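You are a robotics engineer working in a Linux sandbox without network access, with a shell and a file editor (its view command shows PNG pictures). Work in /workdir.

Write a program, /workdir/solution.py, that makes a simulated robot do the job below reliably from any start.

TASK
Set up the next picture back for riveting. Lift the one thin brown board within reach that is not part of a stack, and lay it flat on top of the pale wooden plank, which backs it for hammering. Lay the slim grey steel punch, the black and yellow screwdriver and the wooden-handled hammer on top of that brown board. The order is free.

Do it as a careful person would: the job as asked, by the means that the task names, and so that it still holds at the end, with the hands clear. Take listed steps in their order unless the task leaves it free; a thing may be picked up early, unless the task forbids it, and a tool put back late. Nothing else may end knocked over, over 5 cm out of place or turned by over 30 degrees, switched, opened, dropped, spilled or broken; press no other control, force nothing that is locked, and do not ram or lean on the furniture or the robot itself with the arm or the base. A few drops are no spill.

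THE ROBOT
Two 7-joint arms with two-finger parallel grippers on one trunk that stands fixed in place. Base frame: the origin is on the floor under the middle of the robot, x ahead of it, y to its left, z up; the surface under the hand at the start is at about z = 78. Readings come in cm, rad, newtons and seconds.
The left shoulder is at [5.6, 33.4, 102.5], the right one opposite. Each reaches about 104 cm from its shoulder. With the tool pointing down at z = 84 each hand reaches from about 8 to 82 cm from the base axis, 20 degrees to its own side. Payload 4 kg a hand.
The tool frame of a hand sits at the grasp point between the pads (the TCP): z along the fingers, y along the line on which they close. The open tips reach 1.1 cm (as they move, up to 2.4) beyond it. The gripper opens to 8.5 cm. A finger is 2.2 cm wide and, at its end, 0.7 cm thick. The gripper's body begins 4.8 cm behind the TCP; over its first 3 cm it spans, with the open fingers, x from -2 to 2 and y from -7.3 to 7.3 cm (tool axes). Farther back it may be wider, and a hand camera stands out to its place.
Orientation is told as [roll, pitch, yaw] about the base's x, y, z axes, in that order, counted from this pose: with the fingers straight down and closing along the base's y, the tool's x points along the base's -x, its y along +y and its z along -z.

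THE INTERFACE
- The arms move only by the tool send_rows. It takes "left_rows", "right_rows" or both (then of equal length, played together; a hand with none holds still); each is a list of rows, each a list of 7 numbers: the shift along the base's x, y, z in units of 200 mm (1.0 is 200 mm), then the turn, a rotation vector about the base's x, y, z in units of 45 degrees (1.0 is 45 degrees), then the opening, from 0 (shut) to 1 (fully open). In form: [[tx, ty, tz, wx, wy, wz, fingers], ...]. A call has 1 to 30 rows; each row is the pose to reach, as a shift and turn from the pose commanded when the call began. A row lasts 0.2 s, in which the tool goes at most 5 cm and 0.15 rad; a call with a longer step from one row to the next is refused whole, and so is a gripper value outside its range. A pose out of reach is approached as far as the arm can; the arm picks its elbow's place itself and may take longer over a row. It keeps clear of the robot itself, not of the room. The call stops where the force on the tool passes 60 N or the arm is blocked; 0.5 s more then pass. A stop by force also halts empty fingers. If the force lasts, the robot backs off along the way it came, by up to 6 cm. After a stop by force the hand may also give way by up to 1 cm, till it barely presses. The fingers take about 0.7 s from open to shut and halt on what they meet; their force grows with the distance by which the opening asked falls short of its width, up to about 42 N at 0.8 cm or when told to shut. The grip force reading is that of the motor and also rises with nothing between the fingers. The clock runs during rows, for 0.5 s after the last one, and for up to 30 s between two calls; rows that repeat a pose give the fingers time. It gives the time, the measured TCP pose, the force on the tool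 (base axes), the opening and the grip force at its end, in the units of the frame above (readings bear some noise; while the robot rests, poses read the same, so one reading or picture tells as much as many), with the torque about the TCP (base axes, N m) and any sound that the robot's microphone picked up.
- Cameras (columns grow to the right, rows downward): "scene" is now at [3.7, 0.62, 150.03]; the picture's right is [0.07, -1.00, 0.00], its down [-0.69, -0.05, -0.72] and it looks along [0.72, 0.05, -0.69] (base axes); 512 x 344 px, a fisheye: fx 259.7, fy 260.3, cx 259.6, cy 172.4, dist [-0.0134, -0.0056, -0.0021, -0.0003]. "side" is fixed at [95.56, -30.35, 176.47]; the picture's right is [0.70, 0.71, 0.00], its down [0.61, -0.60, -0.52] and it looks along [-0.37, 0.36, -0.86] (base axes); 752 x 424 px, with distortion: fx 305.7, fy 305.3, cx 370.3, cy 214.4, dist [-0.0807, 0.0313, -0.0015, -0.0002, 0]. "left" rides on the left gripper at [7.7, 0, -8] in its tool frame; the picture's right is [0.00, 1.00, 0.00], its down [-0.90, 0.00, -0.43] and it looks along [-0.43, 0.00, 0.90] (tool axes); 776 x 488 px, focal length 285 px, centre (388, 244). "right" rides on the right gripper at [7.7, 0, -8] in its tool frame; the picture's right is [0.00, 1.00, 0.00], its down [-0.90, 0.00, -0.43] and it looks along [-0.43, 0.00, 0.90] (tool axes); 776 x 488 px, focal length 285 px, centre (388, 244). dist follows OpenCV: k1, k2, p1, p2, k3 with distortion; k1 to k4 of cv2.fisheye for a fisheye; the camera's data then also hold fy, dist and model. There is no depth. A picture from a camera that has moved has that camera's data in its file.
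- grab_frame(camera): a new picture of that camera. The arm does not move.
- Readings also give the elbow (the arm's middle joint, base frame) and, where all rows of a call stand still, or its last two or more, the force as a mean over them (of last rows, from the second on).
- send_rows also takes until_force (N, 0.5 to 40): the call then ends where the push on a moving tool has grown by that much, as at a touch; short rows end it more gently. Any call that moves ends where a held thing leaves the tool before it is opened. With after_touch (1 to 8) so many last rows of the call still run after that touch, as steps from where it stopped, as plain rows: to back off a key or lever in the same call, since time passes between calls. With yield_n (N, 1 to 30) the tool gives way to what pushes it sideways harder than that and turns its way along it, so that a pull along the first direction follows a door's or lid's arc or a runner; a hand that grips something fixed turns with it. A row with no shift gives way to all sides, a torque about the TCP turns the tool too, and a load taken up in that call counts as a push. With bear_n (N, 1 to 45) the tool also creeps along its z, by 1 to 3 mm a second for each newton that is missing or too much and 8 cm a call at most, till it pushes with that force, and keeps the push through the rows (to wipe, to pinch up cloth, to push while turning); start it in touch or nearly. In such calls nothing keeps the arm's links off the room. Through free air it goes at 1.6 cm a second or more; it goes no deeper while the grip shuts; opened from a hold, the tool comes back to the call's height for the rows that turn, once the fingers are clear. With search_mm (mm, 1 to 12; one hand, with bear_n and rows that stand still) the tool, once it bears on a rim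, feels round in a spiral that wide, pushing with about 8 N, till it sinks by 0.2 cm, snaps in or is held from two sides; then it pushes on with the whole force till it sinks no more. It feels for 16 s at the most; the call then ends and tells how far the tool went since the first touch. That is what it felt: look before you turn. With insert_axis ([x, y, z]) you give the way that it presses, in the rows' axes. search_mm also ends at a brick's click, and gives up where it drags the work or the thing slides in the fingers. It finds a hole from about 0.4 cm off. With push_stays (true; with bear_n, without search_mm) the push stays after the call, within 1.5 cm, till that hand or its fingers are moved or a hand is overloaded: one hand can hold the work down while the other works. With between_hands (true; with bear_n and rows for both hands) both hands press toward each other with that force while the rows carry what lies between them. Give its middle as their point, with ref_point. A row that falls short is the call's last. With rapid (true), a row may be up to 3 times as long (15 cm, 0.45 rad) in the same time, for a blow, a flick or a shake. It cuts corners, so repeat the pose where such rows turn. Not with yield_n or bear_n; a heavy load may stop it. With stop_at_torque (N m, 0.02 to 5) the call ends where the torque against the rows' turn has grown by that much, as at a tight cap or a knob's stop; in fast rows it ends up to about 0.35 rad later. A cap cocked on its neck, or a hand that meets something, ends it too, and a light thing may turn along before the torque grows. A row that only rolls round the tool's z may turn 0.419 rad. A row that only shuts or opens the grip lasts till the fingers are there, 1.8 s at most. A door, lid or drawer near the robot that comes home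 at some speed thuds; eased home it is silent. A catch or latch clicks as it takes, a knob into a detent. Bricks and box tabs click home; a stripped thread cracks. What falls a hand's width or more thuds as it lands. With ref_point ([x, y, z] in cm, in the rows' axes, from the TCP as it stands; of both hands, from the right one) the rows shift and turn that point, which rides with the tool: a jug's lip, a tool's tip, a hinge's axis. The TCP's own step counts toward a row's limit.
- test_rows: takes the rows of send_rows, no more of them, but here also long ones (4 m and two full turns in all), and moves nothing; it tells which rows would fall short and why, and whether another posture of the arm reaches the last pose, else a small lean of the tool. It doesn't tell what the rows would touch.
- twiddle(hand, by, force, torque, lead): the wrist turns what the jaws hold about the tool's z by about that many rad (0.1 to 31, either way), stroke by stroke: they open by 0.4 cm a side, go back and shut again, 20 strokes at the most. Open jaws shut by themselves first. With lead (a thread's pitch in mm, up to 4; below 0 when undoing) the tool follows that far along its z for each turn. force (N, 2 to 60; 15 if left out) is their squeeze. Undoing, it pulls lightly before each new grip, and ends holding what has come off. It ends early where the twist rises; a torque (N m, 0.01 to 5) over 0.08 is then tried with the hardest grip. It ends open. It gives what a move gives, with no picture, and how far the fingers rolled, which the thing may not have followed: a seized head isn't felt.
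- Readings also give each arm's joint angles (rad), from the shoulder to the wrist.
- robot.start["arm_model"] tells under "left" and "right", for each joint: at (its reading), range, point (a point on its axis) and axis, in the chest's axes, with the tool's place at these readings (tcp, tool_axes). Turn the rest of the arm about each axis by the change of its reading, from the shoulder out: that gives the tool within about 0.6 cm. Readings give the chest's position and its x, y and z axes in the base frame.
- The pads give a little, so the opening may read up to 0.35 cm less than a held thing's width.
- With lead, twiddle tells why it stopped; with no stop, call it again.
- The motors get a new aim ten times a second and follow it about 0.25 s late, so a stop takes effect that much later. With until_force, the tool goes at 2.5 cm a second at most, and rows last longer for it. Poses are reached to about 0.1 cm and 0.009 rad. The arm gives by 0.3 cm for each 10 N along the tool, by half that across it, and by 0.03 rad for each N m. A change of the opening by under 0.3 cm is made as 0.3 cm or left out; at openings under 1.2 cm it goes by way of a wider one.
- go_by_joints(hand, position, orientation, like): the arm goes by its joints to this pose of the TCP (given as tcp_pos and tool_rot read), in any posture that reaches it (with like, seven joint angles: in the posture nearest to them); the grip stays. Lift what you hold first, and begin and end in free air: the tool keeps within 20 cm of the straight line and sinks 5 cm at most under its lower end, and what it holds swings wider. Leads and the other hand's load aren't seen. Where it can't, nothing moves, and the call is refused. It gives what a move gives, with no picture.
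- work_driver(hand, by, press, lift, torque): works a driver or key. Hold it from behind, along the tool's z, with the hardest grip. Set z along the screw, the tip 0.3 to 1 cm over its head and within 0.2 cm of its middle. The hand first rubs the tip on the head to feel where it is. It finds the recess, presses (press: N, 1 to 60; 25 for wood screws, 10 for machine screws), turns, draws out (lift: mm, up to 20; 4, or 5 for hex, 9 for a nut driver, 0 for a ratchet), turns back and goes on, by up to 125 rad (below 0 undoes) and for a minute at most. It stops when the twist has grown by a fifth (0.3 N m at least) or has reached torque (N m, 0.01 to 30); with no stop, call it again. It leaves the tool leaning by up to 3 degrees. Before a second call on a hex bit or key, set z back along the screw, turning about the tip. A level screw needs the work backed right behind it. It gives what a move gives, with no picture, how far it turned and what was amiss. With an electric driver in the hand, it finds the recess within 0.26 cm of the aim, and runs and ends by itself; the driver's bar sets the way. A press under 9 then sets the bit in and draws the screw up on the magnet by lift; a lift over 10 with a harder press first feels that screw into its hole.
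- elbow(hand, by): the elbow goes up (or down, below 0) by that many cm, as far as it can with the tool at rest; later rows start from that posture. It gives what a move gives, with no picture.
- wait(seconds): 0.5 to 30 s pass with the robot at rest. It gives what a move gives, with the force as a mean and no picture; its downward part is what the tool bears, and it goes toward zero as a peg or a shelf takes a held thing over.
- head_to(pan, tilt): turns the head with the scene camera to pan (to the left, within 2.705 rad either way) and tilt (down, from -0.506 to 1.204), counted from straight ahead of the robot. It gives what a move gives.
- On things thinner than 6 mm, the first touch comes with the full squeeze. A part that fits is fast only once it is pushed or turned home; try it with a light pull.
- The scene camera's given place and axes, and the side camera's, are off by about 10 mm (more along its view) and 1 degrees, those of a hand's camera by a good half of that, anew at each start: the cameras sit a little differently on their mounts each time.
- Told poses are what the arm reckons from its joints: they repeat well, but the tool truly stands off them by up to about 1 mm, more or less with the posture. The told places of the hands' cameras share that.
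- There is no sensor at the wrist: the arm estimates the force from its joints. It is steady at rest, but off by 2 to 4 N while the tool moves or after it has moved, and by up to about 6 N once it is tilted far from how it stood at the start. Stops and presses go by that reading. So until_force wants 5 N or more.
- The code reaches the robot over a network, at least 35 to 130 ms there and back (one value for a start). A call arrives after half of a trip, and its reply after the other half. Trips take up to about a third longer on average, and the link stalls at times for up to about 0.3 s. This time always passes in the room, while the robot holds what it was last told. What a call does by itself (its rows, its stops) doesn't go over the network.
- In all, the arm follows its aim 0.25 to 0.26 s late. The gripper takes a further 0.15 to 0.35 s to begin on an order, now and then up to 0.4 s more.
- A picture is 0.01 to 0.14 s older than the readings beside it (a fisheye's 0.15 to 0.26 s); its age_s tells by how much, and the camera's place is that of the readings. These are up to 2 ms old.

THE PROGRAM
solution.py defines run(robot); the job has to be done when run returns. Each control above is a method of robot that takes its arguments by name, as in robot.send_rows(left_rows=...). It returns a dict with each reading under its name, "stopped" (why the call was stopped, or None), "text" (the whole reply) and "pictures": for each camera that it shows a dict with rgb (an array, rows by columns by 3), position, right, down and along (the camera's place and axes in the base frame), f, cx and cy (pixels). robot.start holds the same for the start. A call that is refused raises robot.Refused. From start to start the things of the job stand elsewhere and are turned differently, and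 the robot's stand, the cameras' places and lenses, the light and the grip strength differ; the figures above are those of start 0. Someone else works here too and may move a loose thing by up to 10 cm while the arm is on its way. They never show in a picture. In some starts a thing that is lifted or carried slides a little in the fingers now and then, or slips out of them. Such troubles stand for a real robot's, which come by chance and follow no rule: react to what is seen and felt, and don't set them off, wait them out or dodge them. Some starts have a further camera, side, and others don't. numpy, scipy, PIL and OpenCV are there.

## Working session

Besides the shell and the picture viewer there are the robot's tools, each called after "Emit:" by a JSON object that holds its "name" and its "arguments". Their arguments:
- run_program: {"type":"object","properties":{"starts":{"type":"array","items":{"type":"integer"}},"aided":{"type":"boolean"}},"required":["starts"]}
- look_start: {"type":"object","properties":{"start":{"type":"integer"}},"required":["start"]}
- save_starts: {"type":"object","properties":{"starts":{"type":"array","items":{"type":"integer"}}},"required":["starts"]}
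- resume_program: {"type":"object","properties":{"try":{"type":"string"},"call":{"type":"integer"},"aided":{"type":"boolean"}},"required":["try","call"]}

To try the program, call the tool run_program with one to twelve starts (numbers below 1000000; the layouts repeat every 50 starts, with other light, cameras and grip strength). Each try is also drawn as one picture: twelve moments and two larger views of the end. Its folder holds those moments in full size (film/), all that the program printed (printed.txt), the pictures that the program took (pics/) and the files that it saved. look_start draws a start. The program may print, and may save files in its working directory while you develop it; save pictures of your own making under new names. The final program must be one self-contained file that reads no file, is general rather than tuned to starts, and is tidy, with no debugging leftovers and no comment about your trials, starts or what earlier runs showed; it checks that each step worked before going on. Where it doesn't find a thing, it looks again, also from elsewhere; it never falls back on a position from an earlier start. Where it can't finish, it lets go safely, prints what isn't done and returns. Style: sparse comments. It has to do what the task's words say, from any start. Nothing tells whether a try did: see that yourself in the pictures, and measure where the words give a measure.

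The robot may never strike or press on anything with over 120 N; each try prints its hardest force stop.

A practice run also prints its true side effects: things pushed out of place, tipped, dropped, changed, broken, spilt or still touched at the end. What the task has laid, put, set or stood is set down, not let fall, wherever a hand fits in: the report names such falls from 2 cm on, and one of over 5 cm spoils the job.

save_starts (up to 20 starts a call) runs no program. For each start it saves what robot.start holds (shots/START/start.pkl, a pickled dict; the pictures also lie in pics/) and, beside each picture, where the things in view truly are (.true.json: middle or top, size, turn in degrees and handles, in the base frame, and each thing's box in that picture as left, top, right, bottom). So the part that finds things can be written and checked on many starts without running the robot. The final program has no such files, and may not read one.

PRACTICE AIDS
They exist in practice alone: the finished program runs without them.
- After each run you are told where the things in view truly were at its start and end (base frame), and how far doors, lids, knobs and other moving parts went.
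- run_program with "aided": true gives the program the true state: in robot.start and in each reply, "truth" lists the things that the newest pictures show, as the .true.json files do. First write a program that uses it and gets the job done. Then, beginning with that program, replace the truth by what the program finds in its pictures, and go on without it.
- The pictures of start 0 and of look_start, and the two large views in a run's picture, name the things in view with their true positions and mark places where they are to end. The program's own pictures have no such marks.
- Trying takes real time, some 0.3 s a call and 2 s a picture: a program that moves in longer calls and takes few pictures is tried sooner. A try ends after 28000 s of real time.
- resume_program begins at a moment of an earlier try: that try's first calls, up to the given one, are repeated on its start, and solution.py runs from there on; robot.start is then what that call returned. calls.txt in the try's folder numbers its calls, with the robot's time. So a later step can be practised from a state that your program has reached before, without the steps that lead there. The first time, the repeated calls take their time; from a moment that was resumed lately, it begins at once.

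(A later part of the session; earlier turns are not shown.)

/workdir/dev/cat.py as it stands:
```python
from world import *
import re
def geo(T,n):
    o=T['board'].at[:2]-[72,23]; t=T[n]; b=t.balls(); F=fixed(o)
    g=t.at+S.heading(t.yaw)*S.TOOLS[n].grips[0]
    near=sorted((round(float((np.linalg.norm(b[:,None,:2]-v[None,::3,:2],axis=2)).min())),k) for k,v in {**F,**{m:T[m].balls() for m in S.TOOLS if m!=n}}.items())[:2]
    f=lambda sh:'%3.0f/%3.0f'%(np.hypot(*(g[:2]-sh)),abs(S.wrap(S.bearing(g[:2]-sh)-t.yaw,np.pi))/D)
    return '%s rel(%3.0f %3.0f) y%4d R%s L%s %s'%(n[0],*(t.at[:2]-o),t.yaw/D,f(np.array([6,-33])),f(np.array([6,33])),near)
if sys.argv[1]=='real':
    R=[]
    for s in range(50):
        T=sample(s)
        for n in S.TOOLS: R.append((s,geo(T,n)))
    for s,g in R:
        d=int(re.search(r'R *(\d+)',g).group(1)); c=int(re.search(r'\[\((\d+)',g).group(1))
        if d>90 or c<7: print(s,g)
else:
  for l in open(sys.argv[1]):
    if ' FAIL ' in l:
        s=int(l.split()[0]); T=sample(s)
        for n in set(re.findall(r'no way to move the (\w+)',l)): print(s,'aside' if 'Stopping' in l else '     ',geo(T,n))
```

```bash
cd /workdir/dev; cat p6_job*
```

```text
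# ---------------------------------------------------------------- the job

# Where the hand stands to survey the bench: (position, azimuth and lean in degrees).
STATIONS = [((44, -34, 108), 145, 10), ((48, -4, 107), 170, 14), ((44, 12, 108), 120, 25), ((44, 30, 108), 80, 35),
            ((58, 12, 110), 0, 28), ((52, -14, 106), -50, 22), ((44, -36, 106), -30, 20), ((74, -26, 106), -10, 35),
            ((84, -4, 105), 15, 45)]
OTHER_STATIONS = [((70, -12, 105), 50, 25), ((66, -34, 104), 10, 15), ((46, -42, 104), -90, 15),
                  ((42, -20, 104), -120, 10), ((40, -4, 104), 90, 15), ((50, 20, 106), 40, 35), ((66, 22, 108), 50, 45)]


def unexplained(tops, things):
    """The raised spots that are no part of these things."""
    for thing in things:
        if thing.name in SLABS:
            own = (thing.inset(tops) > -1.6) & (np.abs(tops[:, 2] - thing.top) < 2.5)
        else:
            balls = thing.balls()
            distance, nearest = cKDTree(balls[:, :2]).query(tops[:, :2])
            own = (distance < balls[nearest, 3] + 1.4) & (tops[:, 2] < balls[nearest, 2] + balls[nearest, 3] + 1.2)
        tops = tops[~own]
    return tops


def columns(tops):
    """Balls that fill the space from the bench up to each top."""
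    layers = [tops[tops[:, 2] - depth > BENCH + 0.4] - UP * (depth + 0.5) for depth in range(22)]
    return np.pad(np.vstack(layers), ((0, 0), (0, 1)), constant_values=0.5)


class Job:
    def __init__(self, robot):
        self.robot, self.arm, self.idle_arm = robot, Arm(robot, "right"), Arm(robot, "left")
        self.mount, self.head_mount = None, np.zeros(6)
        self.things = {}
        self.mapper, self.tops, self.stand = Mapper(), np.zeros((0, 3)), np.zeros((0, 3))
        self.leads = {name: [] for name in TOOLS}
        self.doubts, self.failures = [], []
        self.searches = itertools.cycle((OTHER_STATIONS, STATIONS))
        self.undone = ["board", "screwdriver", "hammer", "punch"]

    # ------------------------------------------------------------ knowing the bench

    def room(self, *without, extra=NOTHING):
        if self.mount is None:
            return Room([], [self.idle_arm.balls()], BENCH + 18)
        things = [thing for name, thing in self.things.items() if name not in without]
        clutter = columns(np.vstack([unexplained(self.tops, self.things.values()), self.stand]))
        solids = [t.balls() for t in things if t.name in TOOLS or t.at[2] > BENCH + 3]
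        return Room([t for t in things if t.name in SLABS], [self.idle_arm.balls(), clutter, extra, *solids])

    def update(self, thing):
        """Note a thing's new place, and free its old one."""
        if thing.name in self.things:
            self.tops = unexplained(self.tops, [self.things[thing.name]])
        self.things[thing.name] = thing

    def look(self, camera="right"):
        self.robot.wait(seconds=0.5)
        picture = self.robot.grab_frame(camera=camera)["pictures"][camera]
        if camera == "scene":
            return View(picture, self.head_mount)
        return View(picture, np.zeros(6) if self.mount is None else self.mount, self.arm)

    def scan(self, poses):
        """Take a pair of pictures at each pose, and map what stands up from the bench."""
        pairs = []
        for p, rot in poses:
            travel(self.arm, self.room(), p - rot[:, 1] * BASELINE / 2, rot, FULL_OPEN)
            first = self.look()
            self.arm.line(self.arm.p + self.arm.rot[:, 1] * BASELINE)
            pairs.append((first, self.look()))
        if self.mount is None:
            self.mount = calibrate([first for first, _ in pairs])
            LOG("mount", self.mount * [1, 1, 1, 57, 57, 57])
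            for view in itertools.chain(*pairs):
                view.set_mount(self.mount)
                view.mask_hand()
        self.tops = np.vstack([self.tops, self.mapper.tops(pairs)])
        return pairs

    def survey(self, stations):
        return self.scan([(np.array(p, float), aim(azimuth * DEG, lean * DEG)) for p, azimuth, lean in stations])

    def inspect(self, point, distance, azimuth_cost=lambda azimuth: 0):
        return self.scan([viewpoint(self.arm, self.room(), point, distance, azimuth_cost)])

    def inspect_tool(self, thing):
        """Look closely along a tool, from another side than in the looks that left a doubt."""
        used = self.doubted_from(thing)
        cost = lambda azimuth: (2 * max(0, 0.7 - abs(np.cos(azimuth - thing.yaw)))
                                + sum(3 * max(0, 0.8 - abs(wrap(azimuth - other))) for other in used))
        return self.inspect(thing.at, 20 + 0.6 * np.ptp(TOOLS[thing.name].balls[:, 0]), cost)

    def doubted_from(self, thing):
        return [azimuth for other, azimuth in self.doubts
                if other.name == thing.name and np.linalg.norm(other.at - thing.at) < 5]

    def inspect_board(self):
        board = self.things["board"]
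        return self.inspect(board.at, 32.0, lambda azimuth: 2 * abs(np.cos(azimuth - board.yaw)))

    def level(self, point, margin=0.0):
        """The height of what a tool at this point would lie on."""
        return max((t.top for t in self.things.values()
                    if t.name in SLABS and t.at[2] < BENCH + 3 and t.inset(point) > -margin), default=BENCH)

    def sightings(self, name, pairs, around=None):
        """Places where the views may show a tool, best first, as (score, thing)."""
        others = [t for t in self.things.values() if t.name != name]
        tops = unexplained(self.tops, others)
        for view in itertools.chain(*pairs):
            view.hide_columns(np.vstack([tops[tops[:, 2] > BENCH + 3.5], self.stand]))
            if "board" in self.undone:
                view.hide_slab(self.things["board"])
        tall = tops[tops[:, 2] > BENCH + 2.8 * TOOLS[name].axis_height]
        tools = [t for t in others if t.name in TOOLS]
        taken = cKDTree(np.vstack([ROBOT_BODY[:, :2], tall[:, :2], *(t.balls()[:, :2] for t in tools)]))
        laid = cKDTree(np.vstack([ROBOT_BODY[:, :2], *(t.balls()[:, :2] for t in tools if t.at[2] > BENCH + 1)]))

        def possible(thing):
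            balls, middle = thing.balls(), thing.at + heading(thing.yaw) * TOOLS[name].grips[0]
            levels = [self.level(p, 0.4) for p in balls[[0, -1], :3]] if name == "punch" else [self.level(middle)]
            return (np.allclose(levels, thing.at[2], atol=0.1) and taken.query(balls[:, :2])[0].mean() > 1.5
                    and np.quantile(laid.query(balls[:, :2])[0], 0.2) > 1.0
                    and np.linalg.norm(middle[:2] - self.arm.shoulder[:2]) < 104
                    and middle[0] > 20 and abs(middle[1]) < SURVEYED + 8)

        floors = [BENCH] if "board" in self.undone else [BENCH, self.things["board"].top]
        found = [(score - 0.08 * sum(t.name == name and t.apart(thing) < 4 for t in self.failures), thing)
                 for z in floors for score, thing in find_tools(name, pairs, z, possible, around)]
        found.sort(key=lambda m: -m[0])
        LOG("sightings", name, [(round(float(s), 2), t.at.round(1).tolist(), round(t.yaw / DEG)) for s, t in found[:1] + [m for m in found if np.linalg.norm(m[1].at - found[0][1].at) > 5][:2]])
        return [m for m in found if m[0] > 0.35]

    def best_lead(self, name):
        return max(((score - 0.1 * len(self.doubted_from(thing)), thing) for score, thing in self.leads[name]),
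                   key=lambda m: m[0], default=(0.0, None))

    def follow_up(self, pairs, names):
        """Keep the places where these tools may be; a convincing one counts as the tool until a close look tells."""
        for name in names:
            self.leads[name] += self.sightings(name, pairs)
            score, thing = self.best_lead(name)
            if score > SURE:
                self.things[name] = thing

    def map_bench(self):
        """Find everything afresh."""
        stale, pairs, board = len(self.tops), [], None
        for stations in (STATIONS, OTHER_STATIONS):
            pairs += self.survey(stations)
            views = [pair[i % 2] for i, pair in enumerate(pairs)]
            board = board or find_slab("board", views, np.arange(BENCH + 1, BENCH + 18, 2.5))
            covered = board and board.at[2] < BENCH + 3 and self.things.get("plank")
            for view in views if board and not covered else ():
                view.hide_slab(board)
            plank = covered or find_slab("plank", views, [BENCH])
            if plank and board:
                break
        need(plank and board, "the board and the plank were not both found")
        self.things = {"plank": plank, "board": board}
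        self.tops = unexplained(self.tops[stale:], [plank, board])
        if board.at[2] > BENCH + 3:
            disc = Grid.around(board.at, 6.5, 1.0).points(board.at[2] - 0.5).reshape(-1, 3)
            self.stand = disc[np.linalg.norm(disc - board.at, axis=1) < 5.8]
        self.leads = {name: [] for name in TOOLS}
        self.follow_up(pairs, TOOLS)

    # ------------------------------------------------------------ the tools

    def locate(self, name):
        """Where a tool is taken to lie; the bench is searched again when no good lead is left."""
        if name not in self.things and self.best_lead(name)[0] < 0.5:
            self.follow_up(self.survey(next(self.searches)), [name])
        if name not in self.things:
            need(self.leads[name], f"the {name} is nowhere to be seen")
            self.things[name] = self.best_lead(name)[1]
        return self.things[name]

    def confirm(self, name, follow=True):
        """Take a close look at the likeliest place of a tool, and return the tool as it lies there."""
        lead = self.locate(name)
        try:
            found = self.sightings(name, self.inspect_tool(lead), lead.at)
            self.leads[name] = found + [m for m in self.leads[name] if np.linalg.norm(m[1].at - lead.at) > 8]
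            need(found and found[0][0] > SURE - 0.05 * min(2, len(self.doubted_from(found[0][1]))),
                 f"the {name} is not plain to see where it seemed to be")
        except Trouble:
            self.doubts.append((self.things.pop(name), bearing(self.arm.rot[:, 0])))
            raise
        self.update(found[0][1])
        if follow and np.linalg.norm(found[0][1].at - lead.at) > 6:
            return self.confirm(name, follow=False)
        return self.things[name]

    def carry(self, name, spots, extra):
        """Pick a tool up and set it down on one of the spots that `spots` gives for it, if it gives any."""
        arm, thing = self.arm, self.confirm(name)
        places = spots(thing)
        if places is None:
            return
        again = any(t.name == name and t.apart(thing) < 1.5 for t in self.failures)
        self.failures.append(thing)
        pinch, skew, width, spot = plan_transfer(arm, self.room(name), thing, places, self.room(name, extra=extra))
        LOG("plan", thing, (pinch, round(skew / DEG), width, spot))
        p, rot = pinch.pose(thing, skew)
        need(travel(arm, self.room(), p + UP * 12, rot, width) and arm.line(p + UP * 4.5, step=2.5),
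             f"the hand did not get to the {name}")
        score, _ = refine_tool(thing, [self.look()], 1.5)
        LOG("low", round(score, 2), round(_.apart(thing), 2))
        need(score > (0.25 if again else 0.38), f"the {name} is no longer between the fingers")
        rise = grasp(arm, thing, pinch, skew)
        self.failures.pop()
        self.leads[name] = []
        self.tops = unexplained(self.tops, [self.things.pop(name)])
        put(arm, self.room(), spot, pinch, rise)
        self.things[name] = spot

    def let_go(self):
        """Set down whatever is held, open and rise."""
        arm = self.arm
        if arm.width == 0:
            if arm.gap > 0.12 and arm.line(np.r_[arm.p[:2], min(arm.p[2], BENCH + 1.5)], step=0.5, until_force=7):
                touch(arm, 1.5)
            arm.grip(arm.gap + 1.6)
        arm.line(np.r_[arm.p[:2], max(arm.p[2], min(arm.p[2] + 12, BENCH + 15))], step=1.5)

    def move_tool(self, name, spots, extra=NOTHING):
        for _ in range(8):
            try:
                return self.carry(name, spots, extra)
            except Trouble as trouble:
                print(f"Trying again: {trouble}.")
                LOG("at", self.arm.p, self.arm.gap, self.arm.stopped)
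                dropped, below = self.arm.width == 0 and name not in self.things, np.r_[self.arm.p[:2], BENCH]
                self.let_go()
                if dropped:
                    self.follow_up(self.inspect(below, 32.0), [name])
        print(f"Leaving the {name} for now.")

    def in_turn(self, names):
        """These tools, with those last that are easier to pick up once the others are gone."""
        def hemmed_in(name):
            costs = [min((grip[0] for grip in rank_grips(self.arm, self.room(*gone), self.things[name])), default=99)
                     for gone in ([name], TOOLS)]
            return costs[0] > costs[1] + 0.7

        return sorted(names, key=lambda name: name not in self.things or hemmed_in(name))

    # ------------------------------------------------------------ the board

    def plan_board(self, *without):
        room = self.room("board", *without)
        return plan_laying(self.arm, room, self.things["plank"], board_skews(self.arm, room, self.things["board"]))

    def make_room(self):
        """Set aside the tools that lie where the board or the hand has to go."""
        cost, skew, laid = self.plan_board(*TOOLS)
        need(laid, "found no way to lay the board")
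        unseen = [name for name in TOOLS if name not in self.things]
        if unseen:
            self.follow_up(self.inspect(laid.at, 32.0), unseen)
        route = grip_route(self.things["board"], skew) + laying_route(laid, skew)
        space = np.vstack([airspace(laid), along(route, hand_spheres(LAY_OPENING))]) + [0, 0, 0, 2.0]
        blocks = lambda thing: Room([], [space]).gap(thing.balls()) < 0
        nearest = min(thing.at[0] for thing in self.things.values()) - 2
        span = (nearest, 4 - SURVEYED), (self.things["board"].at[0] + 35, self.things["board"].at[1] - 12)
        aside = lambda thing: spots_on_bench(thing, self.things["plank"], span) if blocks(thing) else None
        for name in self.in_turn(TOOLS):
            if name in self.things and blocks(self.things[name]) and self.plan_board()[0] > cost + 2.5:
                self.move_tool(name, aside, space)

    def take_board(self, skew):
        arm, board = self.arm, self.things["board"]
        above, before, grip, _ = grip_route(board, skew)
        need(travel(arm, self.room(), *above, PINCH_OPENING), "the hand did not get to the board")
        self.head_mount = align(self.look("scene"), [board, self.things["plank"]])
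        need(arm.line(*before), "the hand did not get to the board")
        seen, support, _ = fit_slab(board, [self.look("scene")])
        LOG("head", self.head_mount * [1, 1, 1, 57, 57, 57], seen.apart(board), support)
        need(support > 0.4 and seen.apart(board) < 2, "the board is no longer where it was")
        need(arm.line(*grip, step=0.5, until_force=9), "the fingers met the board's edge")
        arm.grip(0)
        need(holds(arm, "board"), "the fingers did not close on the board")
        self.hover_board(board, skew, step=1.0)

    def hover_board(self, place, skew, step=2.5):
        """Hold the board over a place, a little higher than it lay."""
        p, rot = board_grip(place, skew)
        arrived = self.arm.line(np.r_[p[:2], self.things["board"].at[2] + 5], rot, step=step, swing=0.06)
        need(arrived and holds(self.arm, "board"), "the board did not come along")

    def aim_board(self, laid, skew):
        """Bring the board over the plank, allowing for its turning in the fingers and for a shifted plank."""
        self.hover_board(laid, skew)
        view, to_middle = self.look("scene"), (laid.at - self.arm.p) * [1, 1, 0]
        guesses = [Thing("board", self.arm.p + turn(UP * by) @ to_middle, laid.yaw + by)
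                   for by in np.arange(-8, 9, 4) * DEG]
        seen, support, _ = max((fit_slab(guess, [view], free_height=True) for guess in guesses), key=lambda fit: fit[1])
        LOG("held", seen.at - guesses[2].at, (seen.yaw - laid.yaw) / DEG, support, _ / DEG)
        if support > 0.8:
            skew -= seen.yaw - laid.yaw
        plank = find_slab("plank", [self.look()], [BENCH], least=0.9)
        if plank and plank.apart(self.things["plank"]) > 3:
            self.update(plank)
            laid = plan_laying(self.arm, self.room("board"), plank, {skew: 0})[2]
            need(laid, "found no way to lay the board")
        self.hover_board(laid, skew)
        return laid, skew

    def lay_board(self, laid, skew):
        arm = self.arm
        rest, lower, out = laying(laid, skew)
        need(arm.line(rest[0] + UP * 3, rest[1], step=1.5, swing=0.04) and arm.line(rest[0], step=0.6)
             and holds(arm, "board"), "the board did not get down")
        arm.grip(LAY_OPENING)
        self.things["board"] = laid
        need(arm.play(lower) and arm.line(out[0], step=0.5), "the hand did not get out from under the board")
        arm.line(out[0] + UP * 12)

    def leave_board(self, skew):
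        """Put the board back if it is still held, and draw away from it."""
        arm, board = self.arm, self.things["board"]
        if arm.width == 0 and holds(arm, "board"):
            p, rot = board_grip(board, skew)
            arm.line(np.r_[arm.p[:2], p[2] + 5], step=1.5)
            arm.line(p + UP * 5, rot, step=2.5, swing=0.06)
            arm.line(p, step=0.5, until_force=9)
        arm.grip(PINCH_OPENING)
        arm.line(arm.p - arm.rot[:, 2] * 7, step=1.0)
        arm.line(np.r_[arm.p[:2], max(arm.p[2], BENCH + 22)], step=2.5)

    def board_lies_well(self, pairs):
        board, support, tilt = fit_slab(self.things["board"], pairs[0], free_height=True)
        plank = self.things["plank"]
        LOG("laid", board.at - self.things["board"].at, (board.yaw - self.things["board"].yaw) / DEG, support, tilt / DEG)
        if support < 0.5 or tilt > 2 * DEG or abs(board.at[2] - plank.top) > 0.6 or plank.inset(board.at) < 3:
            return False
        self.things["board"] = replace(board, at=np.r_[board.at[:2], plank.top])
        return True

    def move_board(self):
        for _ in range(3):
            self.make_room()
            _, skew, laid = self.plan_board()
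            need(laid, "found no way to lay the board")
            LOG("laying", skew / DEG, laid, (laid.at - self.things["plank"].at))
            try:
                self.take_board(skew)
                self.lay_board(*self.aim_board(laid, skew))
            except Trouble as trouble:
                print(f"Trying again: {trouble}.")
                self.leave_board(skew)
            if self.board_lies_well(self.inspect_board()):
                return
            self.map_bench()
            if self.board_lies_well(self.inspect_board()):
                return
        raise Trouble("the board could not be laid")

    # ------------------------------------------------------------ all of it

    def is_on_board(self, name, pairs):
        board, expected = self.things["board"], self.things.get(name)
        found = [(score + (0.15 if expected and thing.apart(expected) < 3 else 0), thing)
                 for score, thing in self.sightings(name, pairs, board.at)]
        score, thing = max(found, key=lambda m: m[0], default=(0.0, None))
        if score < SURE:
            return False
        self.update(thing)
        return thing.at[2] > BENCH + 1 and board.inset(thing.balls()).min() > 0.3

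    def do(self):
        self.robot.head_to(pan=0.15, tilt=0.93)
        park(self.idle_arm)
        self.arm.line(np.r_[self.arm.p[:2], BENCH + 34])
        self.map_bench()
        vacated = self.things["board"].at * [1, 1, 0] + UP * BENCH
        self.move_board()
        self.undone.remove("board")
        unseen = [name for name in TOOLS if name not in self.things]
        if unseen:
            self.follow_up([self.inspect(vacated + shift, 32.0)[0] for shift in ([-2, -12, 0], [12, -10, 0])], unseen)
        for _ in range(3):
            self.failures = []
            for name in self.in_turn(self.undone):
                self.move_tool(name, lambda thing: spots_on_board(thing.name, self.things["board"], self.things["plank"]))
            pairs = self.inspect_board()
            if not self.board_lies_well(pairs):
                self.undone.insert(0, "board")
                raise Trouble("the board no longer lies flat on the plank")
            self.undone = [name for name in TOOLS if not self.is_on_board(name, pairs)]
            if not self.undone:
                return


def run(robot):
    job = Job(robot)
    try:
        job.do()
    except Exception as trouble:
        LOG(__import__("traceback").format_exc())
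        print(f"Stopping: {trouble}.")
        job.let_go()
    print("Not done: " + ", ".join(job.undone) + "." if job.undone else "The board and the three tools are in place.")
```

```bash
cd /workdir/dev; sed -i 's/least=0.9)/least=1.45)/' p6_job.py; python cat.py b2.txt; cat p4_plan.py
```

```text
1012       s rel(103  -9) y  92 R 99/ 81 L108/ 62 [(7, 'hammer'), (13, 'far')]
1015       s rel(104 -24) y -87 R 99/ 84 L111/ 59 [(9, 'caddy'), (13, 'far')]
1031       s rel(101 -32) y -43 R 97/ 46 L115/ 11 [(4, 'caddy'), (15, 'far')]
1035       s rel( 99 -30) y 110 R 90/ 68 L113/ 32 [(5, 'caddy'), (16, 'bowl')]
1048       h rel( 93   6) y 107 R 95/ 87 L 95/ 52 [(8, 'screwdriver'), (15, 'tub')]
1057       s rel( 92 -25) y 137 R 95/ 45 L113/  9 [(3, 'caddy'), (13, 'hammer')]
1073       s rel(105 -29) y  50 R 96/ 50 L116/ 85 [(4, 'caddy'), (6, 'far')]
1104       s rel(102 -31) y -33 R 97/ 37 L114/  1 [(4, 'caddy'), (13, 'far')]
1107       h rel( 93  -3) y 120 R 98/ 74 L104/ 36 [(7, 'screwdriver'), (15, 'far')]
1108       p rel( 72 -41) y  83 R 71/ 89 L103/ 50 [(4, 'caddy'), (13, 'stack')]
1131       s rel(103 -28) y  74 R 96/ 74 L116/ 71 [(5, 'caddy'), (8, 'hammer')]
1135       s rel( 93  -2) y -66 R 97/ 88 L 95/ 48 [(6, 'hammer'), (19, 'tub')]


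# ---------------------------------------------------------------- planning

ROBOT_BODY = np.array([(x, y, 88.0, 2.0) for x in np.arange(-4.0, 17, 2) for y in np.arange(-44.0, 45, 2)]
                      + [(0, 0, z, 9.0) for z in np.arange(92.0, 150, 4)])
LEANS = (0, 12, -12, 24, -24, 35, 45, 52, 58, 62)
SKEWS = (0, 12, -12, 24, -24, 34, -34, 42, -42, 50, -50, 56, -56)


class Room:
    """What a hand has to keep clear of: the bench and slabs as floors, all else as balls."""

    def __init__(self, floors, balls, bench=BENCH):
        self.bench, self.floors = bench, floors
        self.balls = np.vstack([ROBOT_BODY, *balls])
        self.tree = cKDTree(self.balls[:, :3])

    def gap(self, balls):
        distance, nearest = self.tree.query(balls[:, :3], distance_upper_bound=20)
        return np.min(np.minimum(distance, 20) - balls[:, 3] - self.balls[nearest % len(self.balls), 3])

    def headroom(self, balls):
        floor = np.full(len(balls), self.bench)
        for slab in self.floors:
            floor = np.where(slab.inset(balls) > -balls[:, 3] - 0.3, np.maximum(floor, slab.top), floor)
        return np.min(balls[:, 2] - balls[:, 3] - floor)

    def clearance(self, balls):
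        return min(self.gap(balls), self.headroom(balls))


def along(poses, balls):
    return np.vstack([carried(balls, p, rot) for p, rot in poses])


def strain(arm, poses, like=None):
    """How awkward it is for the arm to pass through these poses; infinite if it cannot."""
    worst = 0.0
    for i, (p, rot) in enumerate(poses):
        q = arm.posture(p, rot, like, slack=0.35)
        if q is None or (i and np.abs(q - like).max() > 1.2):
            return np.inf
        like = q
        worst = max(worst, np.sum(np.maximum(0, [0.6 - q[3], q[3] - 2.25, 0.35 - abs(q[5]), abs(q[5]) - 1.75,
                                                 abs(q[4]) - 2.3, abs(q[6]) - 2.5])))
    return worst


def crowding(gap, needed, wanted):
    return np.inf if gap < needed else max(0.0, wanted - gap) / (wanted - needed)


@dataclass(frozen=True)
class Pinch:
    """A grip on a tool: where along it, how the hand leans, and whether the hand faces its heavy end."""
    name: str
    offset: float
    lean: float
    facing: float

    def pose(self, thing, skew=0.0):
        """The hand's pose with the fingers' lowest corner on what the tool lies on."""
        tool = TOOLS[self.name]
        rot = aim(thing.yaw + self.facing + skew, self.lean)
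        tip = tip_depth(tool.thickness)
        x, z = np.meshgrid(np.linspace(-1.1, 1.1, 12), np.linspace(tip - 3.7, tip, 24))
        pad = np.column_stack([x.ravel(), np.zeros(x.size), z.ravel()]) @ rot.T
        drop = pad[:, 2].min()
        middle = pad[np.abs(pad[:, 2] - drop - tool.axis_height + 0.1) < 0.2].mean(axis=0)
        return thing.at + heading(thing.yaw) * self.offset - [middle[0], middle[1], drop], rot


def column(p, rot, heights=(0.15, 1.2, 2.5, 5.0, 8.0, 12.0)):
    return [(p + UP * h, rot) for h in heights]


def swing(thing, offset, skew):
    """The space a tool passes through as skewed jaws turn it into line."""
    pivot = thing.at + heading(thing.yaw) * offset
    return np.vstack([Thing(thing.name, pivot - heading(yaw) * offset, yaw).balls()
                      for yaw in thing.yaw + skew * np.linspace(0.2, 1, 7)])


def rank_grips(arm, room, thing):
    """Ways to pick a tool up, best first, as (cost, pinch, skew, opening)."""
    tool, options = TOOLS[thing.name], []
    itself = Room([], [thing.balls()])
    body = hand_spheres(2.0)[hand_spheres(2.0)[:, 3] > 0.5]
    for offset, skew in itertools.product(tool.grips, (0,) if thing.name == "punch" else SKEWS):
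        turning = skew and crowding(room.gap(swing(thing, offset, skew * DEG)), 0.3, 2.0)
        for facing, lean in itertools.product((0, np.pi), LEANS):
            pinch = Pinch(thing.name, offset, lean * DEG, facing)
            poses = column(*pinch.pose(thing, skew * DEG))
            cost = (2 * strain(arm, poses[::5]) + (lean / 45) ** 2 + (skew / 20) ** 2 + turning
                    + 0.3 * tool.grips.index(offset))
            if cost == np.inf or room.headroom(carried(body, *poses[0])) < 0.4:
                continue
            widths = {}
            for width in (tool.thickness + 1.6, tool.thickness + 2.6, tool.thickness + 3.8, 7.0, FULL_OPEN):
                hand = along(poses, hand_spheres(width))
                widths[width] = (2 * crowding(room.gap(hand), 0.3, 2.0) + 1.5 * crowding(itself.gap(hand), 0.25, 1.6)
                                 + 0.02 * width)
            width = min(widths, key=widths.get)
            options.append((cost + widths[width], pinch, skew * DEG, width))
    return sorted((o for o in options if o[0] < np.inf), key=lambda o: o[0])


def best_spot(arm, room, pinch, spots):
    """The cheapest of the (cost, thing) spots at which this grip can lay the tool, as (cost, thing)."""
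    best = np.inf, None
    for cost, spot in spots:
        if cost >= best[0]:
            break
        poses = column(*pinch.pose(spot))
        cost += 2 * strain(arm, poses[::5])
        if cost < best[0]:
            cost += crowding(room.gap(along(poses, hand_spheres(TOOLS[spot.name].thickness + 1.4))), 0.5, 1.5)
            best = min(best, (cost, spot), key=lambda b: b[0])
    return best


def plan_transfer(arm, room, thing, spots, room_there):
    """A grip and a spot that suit each other, as (pinch, skew, opening, spot)."""
    spots = [(cost + crowding(room_there.gap(spot.balls()), 0.8, 2.0), spot) for cost, spot in spots]
    spots = sorted((s for s in spots if s[0] < np.inf), key=lambda s: s[0])
    best, known = (np.inf,), {}
    for cost, pinch, skew, width in rank_grips(arm, room, thing):
        if cost >= best[0]:
            break
        if pinch not in known:
            known[pinch] = best_spot(arm, room_there, pinch, spots)
        best = min(best, (cost + known[pinch][0], pinch, skew, width, known[pinch][1]), key=lambda b: b[0])
    need(best[0] < np.inf, f"found no way to move the {thing.name}")
    return best[1:]


def spots_on_board(name, board, plank):
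    """Places on the board over the plank, as (cost, thing); each tool prefers a lane of its own."""
    tool, spots = TOOLS[name], []
    middle = ((plank.at - board.at) @ board.axes)[0]
    for u, v, yaw in itertools.product(np.arange(-8, 8.1, 2), np.arange(-4.5, 4.6, 1.5),
                                       (0, 15, -15, 30, -30, 180, 165, 195, 150, 210)):
        at = board.at + board.axes @ [middle + u, tool.lane + v, SLABS["board"][2]]
        spot = Thing(name, at, board.yaw + yaw * DEG)
        support = plank.inset(at + heading(spot.yaw) * tool.grips[0])
        cost = (crowding(board.inset(spot.balls()).min(), 2.0, 3.0) + crowding(support, 1.0, 3.5)
                + 0.05 * abs(u) + 0.6 * abs(v) + 0.06 * abs(wrap(yaw, 180)))
        spots.append((cost, spot))
    return spots


def board_grip(board, skew):
    """The pose that pinches the board's near end; the board's yaw points to its far end."""
    rot = sideways(board.yaw + skew)
    length, _, thickness = SLABS["board"]
    return board.at + board.axes @ [-length / 2, 0, thickness / 2] + rot[:, 2] * (1.0 - 1.1 * abs(np.tan(skew))), rot


def laying(board, skew):
    """The stages of laying the board down: its far end first, then its near end let down on the lower finger."""
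    p, rot = board_grip(board, skew)
    far = board.at + board.axes[:, 0] * SLABS["board"][0] / 2
    tilt = turn(board.axes[:, 1] * 11 * DEG)
    p, rot = np.r_[far[:2], BENCH + 0.2] + tilt @ (p - far) - board.axes[:, 0] * 0.7, tilt @ rot
    rest = np.array([0, LAY_OPENING / 2, -1.0])
    corner = np.array([0, LAY_OPENING / 2 + 0.7, tip_depth(LAY_OPENING)])
    steep = sideways(bearing(rot[:, 2]), 40 * DEG)
    start = p + rot @ rest
    end = np.r_[start[:2], BENCH + 0.25 + (steep @ (rest - corner))[2]]
    lower = [(a - r @ rest, r) for a, r in straight(start, rot, end, steep, 0.6, 0.06)]
    out = lower[-1][0] - heading(bearing(rot[:, 2])) * 4.5
    return (p, rot), lower, (out, steep)


def grip_route(board, skew):
    """The poses on the way to pinching and lifting the board."""
    p, rot = board_grip(board, skew)
    return [(p - rot[:, 2] * 7 + UP * 12, rot), (p - rot[:, 2] * 7, rot), (p, rot), (p + UP * 5, rot)]


def board_skews(arm, room, board):
    """The cost of each angle at which the hand can take the board."""
    costs = {}
    for skew in np.arange(-30, 31, 10) * DEG:
        poses = grip_route(board, skew)
        costs[skew] = ((skew / (25 * DEG)) ** 2 + 3 * strain(arm, poses)
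                       + 2 * crowding(room.clearance(along(poses, hand_spheres(PINCH_OPENING))), 0.4, 2.0))
    return {skew: cost for skew, cost in costs.items() if cost < np.inf}


def laying_route(board, skew):
    rest, lower, out = laying(board, skew)
    return [(rest[0] + UP * 7, rest[1]), rest, lower[len(lower) // 2], lower[-1], out, (out[0] + UP * 12, out[1])]


def airspace(board):
    sheet = board.balls()
    return np.vstack([sheet + [0, 0, h, 0] for h in (-0.8, 2, 5, 8)])


def plan_laying(arm, room, plank, skews):
    """The best way to lay the board on the plank, as (cost, skew, the laid board)."""
    options = []
    for yaw, u, v in itertools.product([wrap(plank.yaw, np.pi / 2) / DEG + 90, *range(50, 141, 6)],
                                       np.arange(-10, 10.1, 2), np.arange(-10.5, 10.6, 1.5)):
        laid = Thing("board", plank.at + turn(UP * yaw * DEG) @ [u, v, SLABS["plank"][2]], yaw * DEG)
        askew = abs(wrap(laid.yaw - plank.yaw, np.pi / 2))
        cost = (0.25 * abs(u) + 0.4 * abs(v) + 1.5 * min(askew / (20 * DEG), 1) + abs(np.sin(laid.yaw - plank.yaw))
                + crowding(plank.inset(laid.at), 4.5, 7.0) + crowding(-plank.inset(board_grip(laid, 0)[0]), 2.0, 4.0))
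        options.append((cost, laid))
    best = np.inf, None, None
    for cost, laid in sorted(options, key=lambda o: o[0]):
        if cost >= best[0]:
            break
        cost += 3 * crowding(room.gap(airspace(laid)), 0.7, 2.5)
        for skew, extra in skews.items() if cost < best[0] else ():
            poses = laying_route(laid, skew)
            total = cost + extra + 3 * strain(arm, poses)
            if total < best[0]:
                total += 2 * crowding(room.gap(along(poses, hand_spheres(LAY_OPENING))), 0.4, 2.0)
                best = min(best, (total, skew, laid), key=lambda b: b[0])
    return best


def spots_on_bench(thing, plank, span):
    """Places to set a tool aside, as (cost, thing), within a span of bench given by two corners."""
    spots = []
    for x, y, turned in itertools.product(*(np.arange(a, b, 4.0) for a, b in zip(*span)), range(-90, 91, 30)):
        spot = Thing(thing.name, np.array([x, y, BENCH]), thing.yaw + turned * DEG)
        balls = spot.balls()
        if np.all((balls[:, :2] > span[0]) & (balls[:, :2] < span[1])) and plank.inset(balls).max() < -3:
            spots.append((0.04 * np.linalg.norm(spot.at - thing.at) + 0.002 * abs(turned), spot))
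    return spots


def viewpoint(arm, room, point, distance, azimuth_cost):
    """A pose from which the hand's camera looks down on a point."""
    options = []
    for azimuth, lean, extra in itertools.product(np.arange(-180, 180, 15) * DEG, np.arange(15, 61, 15) * DEG, (0, 8)):
        rot = aim(azimuth, lean)
        p = point - rot @ (LENS + SIGHT * (distance + extra))
        poses = [(p + rot[:, 1] * side * BASELINE, rot) for side in (-0.5, 0.5)]
        cost = (2 * strain(arm, poses) + 2 * lean + 0.1 * extra + azimuth_cost(azimuth)
                + 0.1 * np.linalg.norm(turn_of(rot @ arm.rot.T)))
        if cost < np.inf:
            hand = along(poses, hand_spheres(FULL_OPEN))
            over_unknown = (hand[:, 2] - hand[:, 3])[np.abs(hand[:, 1]) > SURVEYED].min(initial=np.inf) - BENCH - 16
            options.append((cost + crowding(min(room.clearance(hand), over_unknown), 3.0, 6.0), p, rot))
    cost, p, rot = min(options, key=lambda o: o[0], default=(np.inf, None, None))
    need(cost < np.inf, "found no place to look from")
    return p, rot
```

```bash
cd /workdir/dev; cat p5_move.py; cat world.py
```

```text
# ---------------------------------------------------------------- moving

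def park(arm):
    """Swing the idle left arm out of the way."""
    offset = arm.p - arm.shoulder
    start, swing, radius = bearing(offset), 60 * DEG - bearing(offset), np.hypot(*offset[:2])
    shares = np.linspace(0, 1, int(abs(swing) / 0.1) + 9)[1:]
    arm.play([(arm.shoulder + heading(start + swing * k) * (radius + (35 - radius) * k)
               + UP * (offset[2] + (11 - offset[2]) * min(1, 2 * k)), turn(UP * swing * k) @ arm.rot) for k in shares])


def ways(arm, p, rot, likes):
    """Paths to a pose, plainest first, as (joint angles at the end, poses)."""
    postures = [arm.posture(p, rot, like, slack=0.35) for like in likes]
    need(postures[0] is not None, "a pose is out of reach")
    for rise, q, arch in itertools.product((0, 5, 10), postures, (0, 0.05, 0.1, 0.15, 0.22, 0.32, 0.45)):
        poses = [(a + UP * rise, r) for a, r in arm.sweep(q, p, rot, arch)]
        if not rise:
            yield q, poses
        elif all(arm.posture(*pose, slack=0.35) is not None for pose in poses):
            yield q, straight(arm.p, arm.rot, arm.p + UP * rise, arm.rot) + poses + straight(*poses[-1], p, rot)


def travel(arm, room, p, rot, width=None, load=NOTHING):
    """Move through free air to a pose, arching over what is in the way; tells whether the hand got there."""
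    width = arm.width if width is None else width
    body = np.vstack([hand_spheres(max(width, arm.width, 2.0)), load])
    margin = lambda poses: room.clearance(along(poses, body))
    for _ in range(2):
        wanted = min(3.0 if len(load) else 5.0, margin([(arm.p, arm.rot), (p, rot)]) - 0.7)
        best = -np.inf, None, None
        for q, path in ways(arm, p, rot, (arm.q, None) if len(load) else (None,)):
            best = max(best, (margin(path), q, path), key=lambda b: b[0])
            if best[0] >= max(wanted, 0.3):
                break
        least, q, path = best
        need(least > min(0, margin([(arm.p, arm.rot)]) - 0.3), "found no free way for the hand")
        arrived = arm.play(path, width)
        LOG("travel", arrived, round(least, 1), round(wanted, 1), p, arm.p - p, arm.q - q, arm.stopped)
        need(not arm.stopped, "the move was cut short")
        if arrived:
            break
    return arm.settle(q, p, rot)


def touch(arm, depth, force=6.0):
    """Feel down by at most `depth`; the height at which the hand met something, or None."""
    arm.line(arm.p - UP * depth, step=0.12, until_force=force)
    LOG("touch", arm.at[0], arm.force, arm.stopped)
    return arm.at[0][2] if arm.stopped else None


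def holds(arm, name):
    thickness = TOOLS[name].thickness if name in TOOLS else SLABS[name][2]
    LOG("holds", name, arm.gap, arm.force, arm.torque)
    return max(0.12, thickness - 0.5) < arm.gap < thickness + 0.6


def grasp(arm, thing, pinch, skew):
    """Close on a tool from just above it; returns how far over the planned height it was taken."""
    p, rot = pinch.pose(thing, skew)
    shorter = (tip_depth(TOOLS[thing.name].thickness) - tip_depth(arm.width)) * np.cos(pinch.lean)
    need(arm.line(p + UP * 3.5, rot, step=2.0) and arm.line(p + UP * (0.9 - shorter), step=0.5, until_force=9),
         f"a finger met something beside the {thing.name}")
    met = touch(arm, 1.5)
    rise = 0.15 + (0.0 if met is None else met + shorter - p[2])
    LOG("rise", rise)
    need(rise < 0.7, f"the fingers did not get down beside the {thing.name}")
    arm.line(p + UP * rise, rot, step=0.5)
    arm.grip(0)
    need(holds(arm, thing.name), f"the fingers did not close on the {thing.name}")
    return rise


def lift(arm, room, name, load):
    """Raise a grasped tool; a stretched arm is too weak for that unless it also draws in."""
    start, body = arm.p, np.vstack([hand_spheres(2.0), load])
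    inward = unit((arm.shoulder - start) * [1, 1, 0]) * np.clip((0.8 - arm.q[3]) / 0.4, 0, 1)
    margin = lambda way: room.gap(along([(start + way * h, arm.rot) for h in (1, 2, 4, 6.5)], body))
    way = max((UP + inward * k for k in (1, 0.5, 0)), key=lambda way: min(margin(way), 0.8))
    for height, step in ((2.0, 0.7), (6.5, 1.5)):
        arm.line(start + way * height, step=step)
        need(not arm.stopped and holds(arm, name), f"the {name} did not come along")


def put(arm, room, spot, pinch, rise):
    """Lift the grasped tool, carry it over and set it down."""
    p, rot = pinch.pose(spot)
    load = carried(carried(spot.balls(), -p, np.eye(3)), np.zeros(3), rot.T)
    lift(arm, room, spot.name, load)
    need(travel(arm, room, p + UP * 5, rot, load=load), f"the {spot.name} did not get to its place")
    if arm.line(p + UP * (rise + 0.6), step=0.5, until_force=9):
        touch(arm, 0.6)
    LOG("down", arm.at[0][2] - p[2] - rise, arm.stopped)
    need(holds(arm, spot.name), f"the {spot.name} left the fingers")
    arm.grip(TOOLS[spot.name].thickness + 1.4)
    arm.line(arm.p + UP * 2, step=0.7)
    arm.line(p + UP * 12, rot, step=2.5)
"""Offline run of the job logic on random layouts; perception is stubbed by the truth."""
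import os; os.environ['OMP_NUM_THREADS']=os.environ['OPENBLAS_NUM_THREADS']='1'
from common import *
import stub,sys,time,io,contextlib,traceback
cv2.setNumThreads(1)
S=build('p0_head','p1_arm','p2_cam','p3a_stereo','p3b_slab','p3c_tool','p4_plan','p5_move','p6_job'); D=S.DEG
POOL=list(pickle.load(open('/workdir/dev/tops.pkl','rb')).values())
S.Thing.__repr__=lambda t:'%s(%.1f %.1f %.1f %d)'%(t.name,*t.at,round(t.yaw/D))
S.Pinch.__repr__=lambda t:'pinch(%.1f lean %d face %d)'%(t.offset,round(t.lean/D),round(t.facing/D))
def fixed(o):
    b=stub.box; tub=b(o+[72,23],12,12,9.3); tub=tub[np.hypot(*(tub[:,:2]-o-[72,23]).T)<5.1]
    return dict(tub=tub,caddy=np.vstack([b(o+[88,-42],19.1,18.7,4.8,-66*D),b(o+[88,-42],1.2,18.7,6.5,-66*D)]),ink=b(o+[64,59],14.4,11,1.6),stack=b(o+[72,-73],25,31,13),
      far=b(o+[126,-8],20,36,10),brush=b(o+[39,80],3.5,18.5,1.7),glue=b(o+[39,96],4.2,6.6,17.5),stamp=b(o+[60,85],3.2,6.2,7.8),
      lump=b(o+[80,57],3.7,5.8,2.1),lump2=b(o+[94,54],5,7,3),bowl=b(o+[104,-60],10,12,4.5),rim=b(o+[22,-66],28,3,1.4))
FIX0=fixed(np.zeros(2)); LOW0=np.vstack([v[v[:,2]<80.2] for v in FIX0.values()]); TREE0=S.cKDTree(LOW0[:,:2])
def sample(seed):
    if seed<50:
        T=stub.things_of(S,truth(seed)); return T
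    r=np.random.default_rng(seed); o=np.array([r.choice([-5,0,0,5]),r.choice([0,0,0,-5]),0.]); Z=np.array([0,0,78.])
    T={'board':S.Thing('board',np.array([72,23,87.25])+o,np.pi/2)}
    while 1:
        p=S.Thing('plank',Z+[r.uniform(36,58),r.uniform(0,45),0],r.uniform(0,np.pi)); bl=p.balls()
        if bl[:,0].min()<25 or np.hypot(p.at[0]-72,p.at[1]-23)<22 or TREE0.query(bl[:,:2])[0].min()<2: continue
        if p.at[0]>48 and r.random()<0.5: continue
        if not any(TREE0.query(S.Thing('board',p.at,p.yaw+k).balls()[:,:2])[0].min()>1.5 for k in (0,np.pi/2)): continue
        break
    T['plank']=S.replace(p,at=p.at+o)
    for n,(x0,x1,y0,y1) in (('hammer',(50,100,-38,12)),('screwdriver',(52,105,-36,6)),('punch',(30,72,-48,2))):
        while 1:
            t=S.Thing(n,Z+[r.uniform(x0,x1),r.uniform(y0,y1),0],r.uniform(-np.pi,np.pi)); bl=t.balls()
            if n=='screwdriver' and t.at[0]<84 and r.random()<0.7: continue
            if TREE0.query(bl[:,:2])[0].min()<3 or p.inset(bl).max()>-3: continue
            t=S.replace(t,at=t.at+o); bl=t.balls()
            if any(S.cKDTree(T[m].balls()[:,:2]).query(bl[:,:2])[0].min()<4.5 for m in S.TOOLS if m in T): continue
            h=t.at+S.heading(t.yaw)*{'hammer':-4.4,'screwdriver':-6.4,'punch':0}[n]
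            if np.hypot(h[0]-6,h[1]+33)>99: continue
            T[n]=t; break
    return T
class Hit(Exception): pass
W=types.SimpleNamespace()
def obstacles(skip=()):
    return {**W.fix,**{n:t.balls() for n,t in W.T.items() if n not in skip}}
def check(arm):
    hand=S.carried(S.hand_spheres(round(max(arm.gap,0.3),1)),arm.p,arm.rot); j=arm.forward(arm.q)[2]
    parts={'hand':hand,'fore':S.chain((*j[5],4.6),(*j[3],5.2),3)}
    if W.held and W.held[0] is arm:
        parts['load']=S.carried(W.held[2],arm.p,arm.rot)
    other=W.job_arms['left' if arm.hand=='right' else 'right']
    for part,b in parts.items():
        for n,(tree,ob) in W.trees.items():
            if W.held and n==W.held[1]: continue
            if n==W.target and part=='hand': continue
            d,i=tree.query(b[:,:3],distance_upper_bound=9); ok=np.isfinite(d)
            if not ok.any(): continue
            g=(d[ok]-b[ok,3]-ob[i[ok],3]).min()
            flat=n=='plank' or (n=='board' and W.T['board'].at[2]<81)
            if flat or (n=='tub' and part=='load' and W.held[1]=='board'): g+=0.75
            if g<W.worst[0]: W.worst=(g,arm.hand[0]+part,n,W.phase,arm.p.round(0).tolist())
        g=(b[:,2]-b[:,3]).min()-78+0.9
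        if g<W.worst[0]: W.worst=(g,arm.hand[0]+part,'bench',W.phase,arm.p.round(0).tolist())
    mine,ob=arm.balls()[5:],other.balls()
    g=(np.linalg.norm(mine[:,None,:3]-ob[None,:,:3],axis=2)).min()-11
    if g<W.worst[0]: W.worst=(g,arm.hand[0]+'arm','other arm',W.phase,arm.p.round(0).tolist())
def retree():
    for n,t in W.T.items():
        b=t.balls(); W.trees[n]=(S.cKDTree(b[:,:3]),b)
def play(self,poses,width=None,**o):
    if width is not None: self.width=width
    self.stopped=None
    if not (W.held and W.held[0] is self and self.width==0): self.gap=self.width
    for p,rot in poses:
        if o.get('until_force') and not W.held and (lambda b:(b[:,2]-b[:,3]).min())(S.carried(S.hand_spheres(self.gap),p,rot))<78.0:
            self.stopped='touch'; return False
        q=self.posture(p,rot,self.q,slack=0.0)
        if q is None:
            lo,hi=self.low,self.high; self.low,self.high=lo-9,hi+9; q=self.posture(p,rot,self.q,slack=0.0); self.low,self.high=lo,hi
            W.short+=self.hand=='right' and (q is None or W.phase!='survey')
        if q is not None: self.q=q
        self.p,self.rot=p,rot; self.at=(p,rot); W.rows+=1
        check(self)
    return True
def grip(self,width):
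    self.width=width; self.gap=width
    if width==0:
        n=W.target; t=W.T[n]
        if n in S.TOOLS:
            y=self.rot[:,1]; dy=S.wrap(S.bearing(y)+np.pi/2-t.yaw,np.pi); g=t.at+S.heading(t.yaw)*W.pinch.offset
            for k in np.linspace(0,1,6):
                u=S.Thing(n,g-S.heading(t.yaw+dy*k)*W.pinch.offset,t.yaw+dy*k); b=u.balls()
                for m,(tree,ob) in W.trees.items():
                    if m==n or (m=='board' and W.T['board'].at[2]<81 and t.at[2]>79) or (m=='plank' and t.at[2]>79): continue
                    d,i=tree.query(b[:,:3]); gg=(d-b[:,3]-ob[i,3]).min()
                    if gg<W.worst[0]: W.worst=(gg,'sweep '+n,m,W.phase,self.p.round(0).tolist())
            t=u
        self.gap=S.TOOLS[n].thickness if n in S.TOOLS else 0.3
        loc=lambda b:S.carried(S.carried(b,-self.p,np.eye(3)),np.zeros(3),self.rot.T)
        W.held=(self,n,loc(t.balls()),self.rot.T@(t.at-self.p),self.rot.T@t.axes)
    elif W.held:
        _,n,_,at,ax=W.held; at=self.p+self.rot@at; yaw=S.bearing((self.rot@ax)[:,0]); W.held=None
        if n=='board': W.T[n]=W.laid if W.phase=='lay' else W.T[n]
        else: W.T[n]=S.Thing(n,np.r_[at[:2],79.5 if W.T['board'].at[2]<81 and W.T['board'].inset(at)>0 else 78.],yaw)
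        retree()
def settle(self,q,p,rot): self.q=q; return True
S.Arm.play,S.Arm.grip,S.Arm.settle=play,grip,settle
def wrapf(owner,name,before,after=None):
    f=getattr(owner,name)
    def g(*a,**k):
        before(*a,**k); r=f(*a,**k)
        if after: after(*a,**k)
        return r
    setattr(owner,name,g)
def setw(**k): vars(W).update(k)
wrapf(S,'grasp',lambda arm,t,pinch,skew:(setw(target=t.name,pinch=pinch,phase='grasp '+t.name),W.notes.append('%s%s:l%d k%d'%('L' if arm.hand=='left' else '',t.name[0],round(pinch.lean/D),round(skew/D)))))
wrapf(S,'put',lambda arm,room,spot,*a:setw(phase='put '+spot.name+('' if spot.at[2]>79 else ' aside'),asides=W.asides+(spot.at[2]<79)),lambda *a:setw(target=None,phase='after put'))
wrapf(S.Job,'take_board',lambda *a:setw(target='board',phase='take'))
wrapf(S.Job,'lay_board',lambda j,laid,skew:setw(phase='lay',laid=laid),lambda *a:setw(target=None,phase='laid'))
V=lambda:types.SimpleNamespace(set_mount=lambda m:0,mask_hand=lambda:0,hide_slab=lambda s:0)
S.Job.look=lambda self,camera='right':V()
S.calibrate=lambda v:np.zeros(6); S.align=lambda *a:np.zeros(6)
def tops(self,pairs):
    t=W.tops; W.tops=np.zeros((0,3)); return t
S.Mapper.tops=tops
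S.find_slab=lambda name,*a,**k:W.T[name]
def fit_slab(slab,views,**k):
    if W.held: return slab,0.0,0.0
    return W.T[slab.name],1.0,0.0
S.fit_slab=fit_slab
S.refine_tool=lambda t,*a:(0.7,t)
S.Job.sightings=lambda self,name,pairs,around=None:[(0.8-0.08*sum(t.name==name and t.apart(W.T[name])<4 for t in self.failures),W.T[name])]
if hasattr(S.Job,'find_plank'): S.Job.find_plank=lambda *a,**k:W.T['plank']
STARTS={}
def run(seed,verbose=False,T=None):
    T=T or sample(seed); o=T['board'].at[:2]-[72,23]; k=seed%50
    st=STARTS.get(k) or STARTS.setdefault(k,{a:b for a,b in load(k).items() if a!='pictures'})
    fix=fixed(o)
    setw(T=dict(T),fix=fix,trees={n:(S.cKDTree(b[:,:3]),b) for n,b in fix.items()},held=None,target=None,phase='survey',worst=(9,),short=0,rows=0,
         tops=POOL[seed%len(POOL)]+[*o,0],notes=[],asides=0,laid=None); retree()
    S.LOG=(lambda *a:a[0] and print(*a,file=sys.stderr)) if verbose else (lambda *a:None)
    robot=types.SimpleNamespace(start=st,head_to=lambda **k:0,wait=lambda **k:0,Refused=Hit)
    W.job_arms={}; init=S.Arm.__init__
    def reg(self,r,h): init(self,r,h); W.job_arms[h]=self; self.force=self.torque=None
    S.Arm.__init__=reg
    out=io.StringIO(); t=time.time()
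    with contextlib.redirect_stdout(out): S.run(robot)
    S.Arm.__init__=init
    L=out.getvalue().splitlines(); ok=L[-1].startswith('The board')
    b,p=W.T['board'],W.T['plank']; off=np.linalg.norm((b.at-p.at)[:2]) if b.at[2]<81 else -1
    tag='FAIL' if not ok else 'HIT' if W.worst[0]<0 else 'ok'
    return '%d %s off%.0f yaw%d aside%d short%d %s worst %.1f %s %.0fs %s'%(seed,tag,off,b.yaw/D,W.asides,W.short,' '.join(W.notes),W.worst[0],W.worst[1:],time.time()-t,sorted(set(L[:-1])) or '')
if __name__=='__main__':
    a=sys.argv[1:]
    if a[0]=='-v':
        for s in a[1:]: print(sample(int(s))); print(run(int(s),True))
    elif a[0]=='-l':
        for s in a[1:]: print(run(int(s)),flush=True)
    else:
        for s in range(*map(int,a)): print(run(s),flush=True)
```

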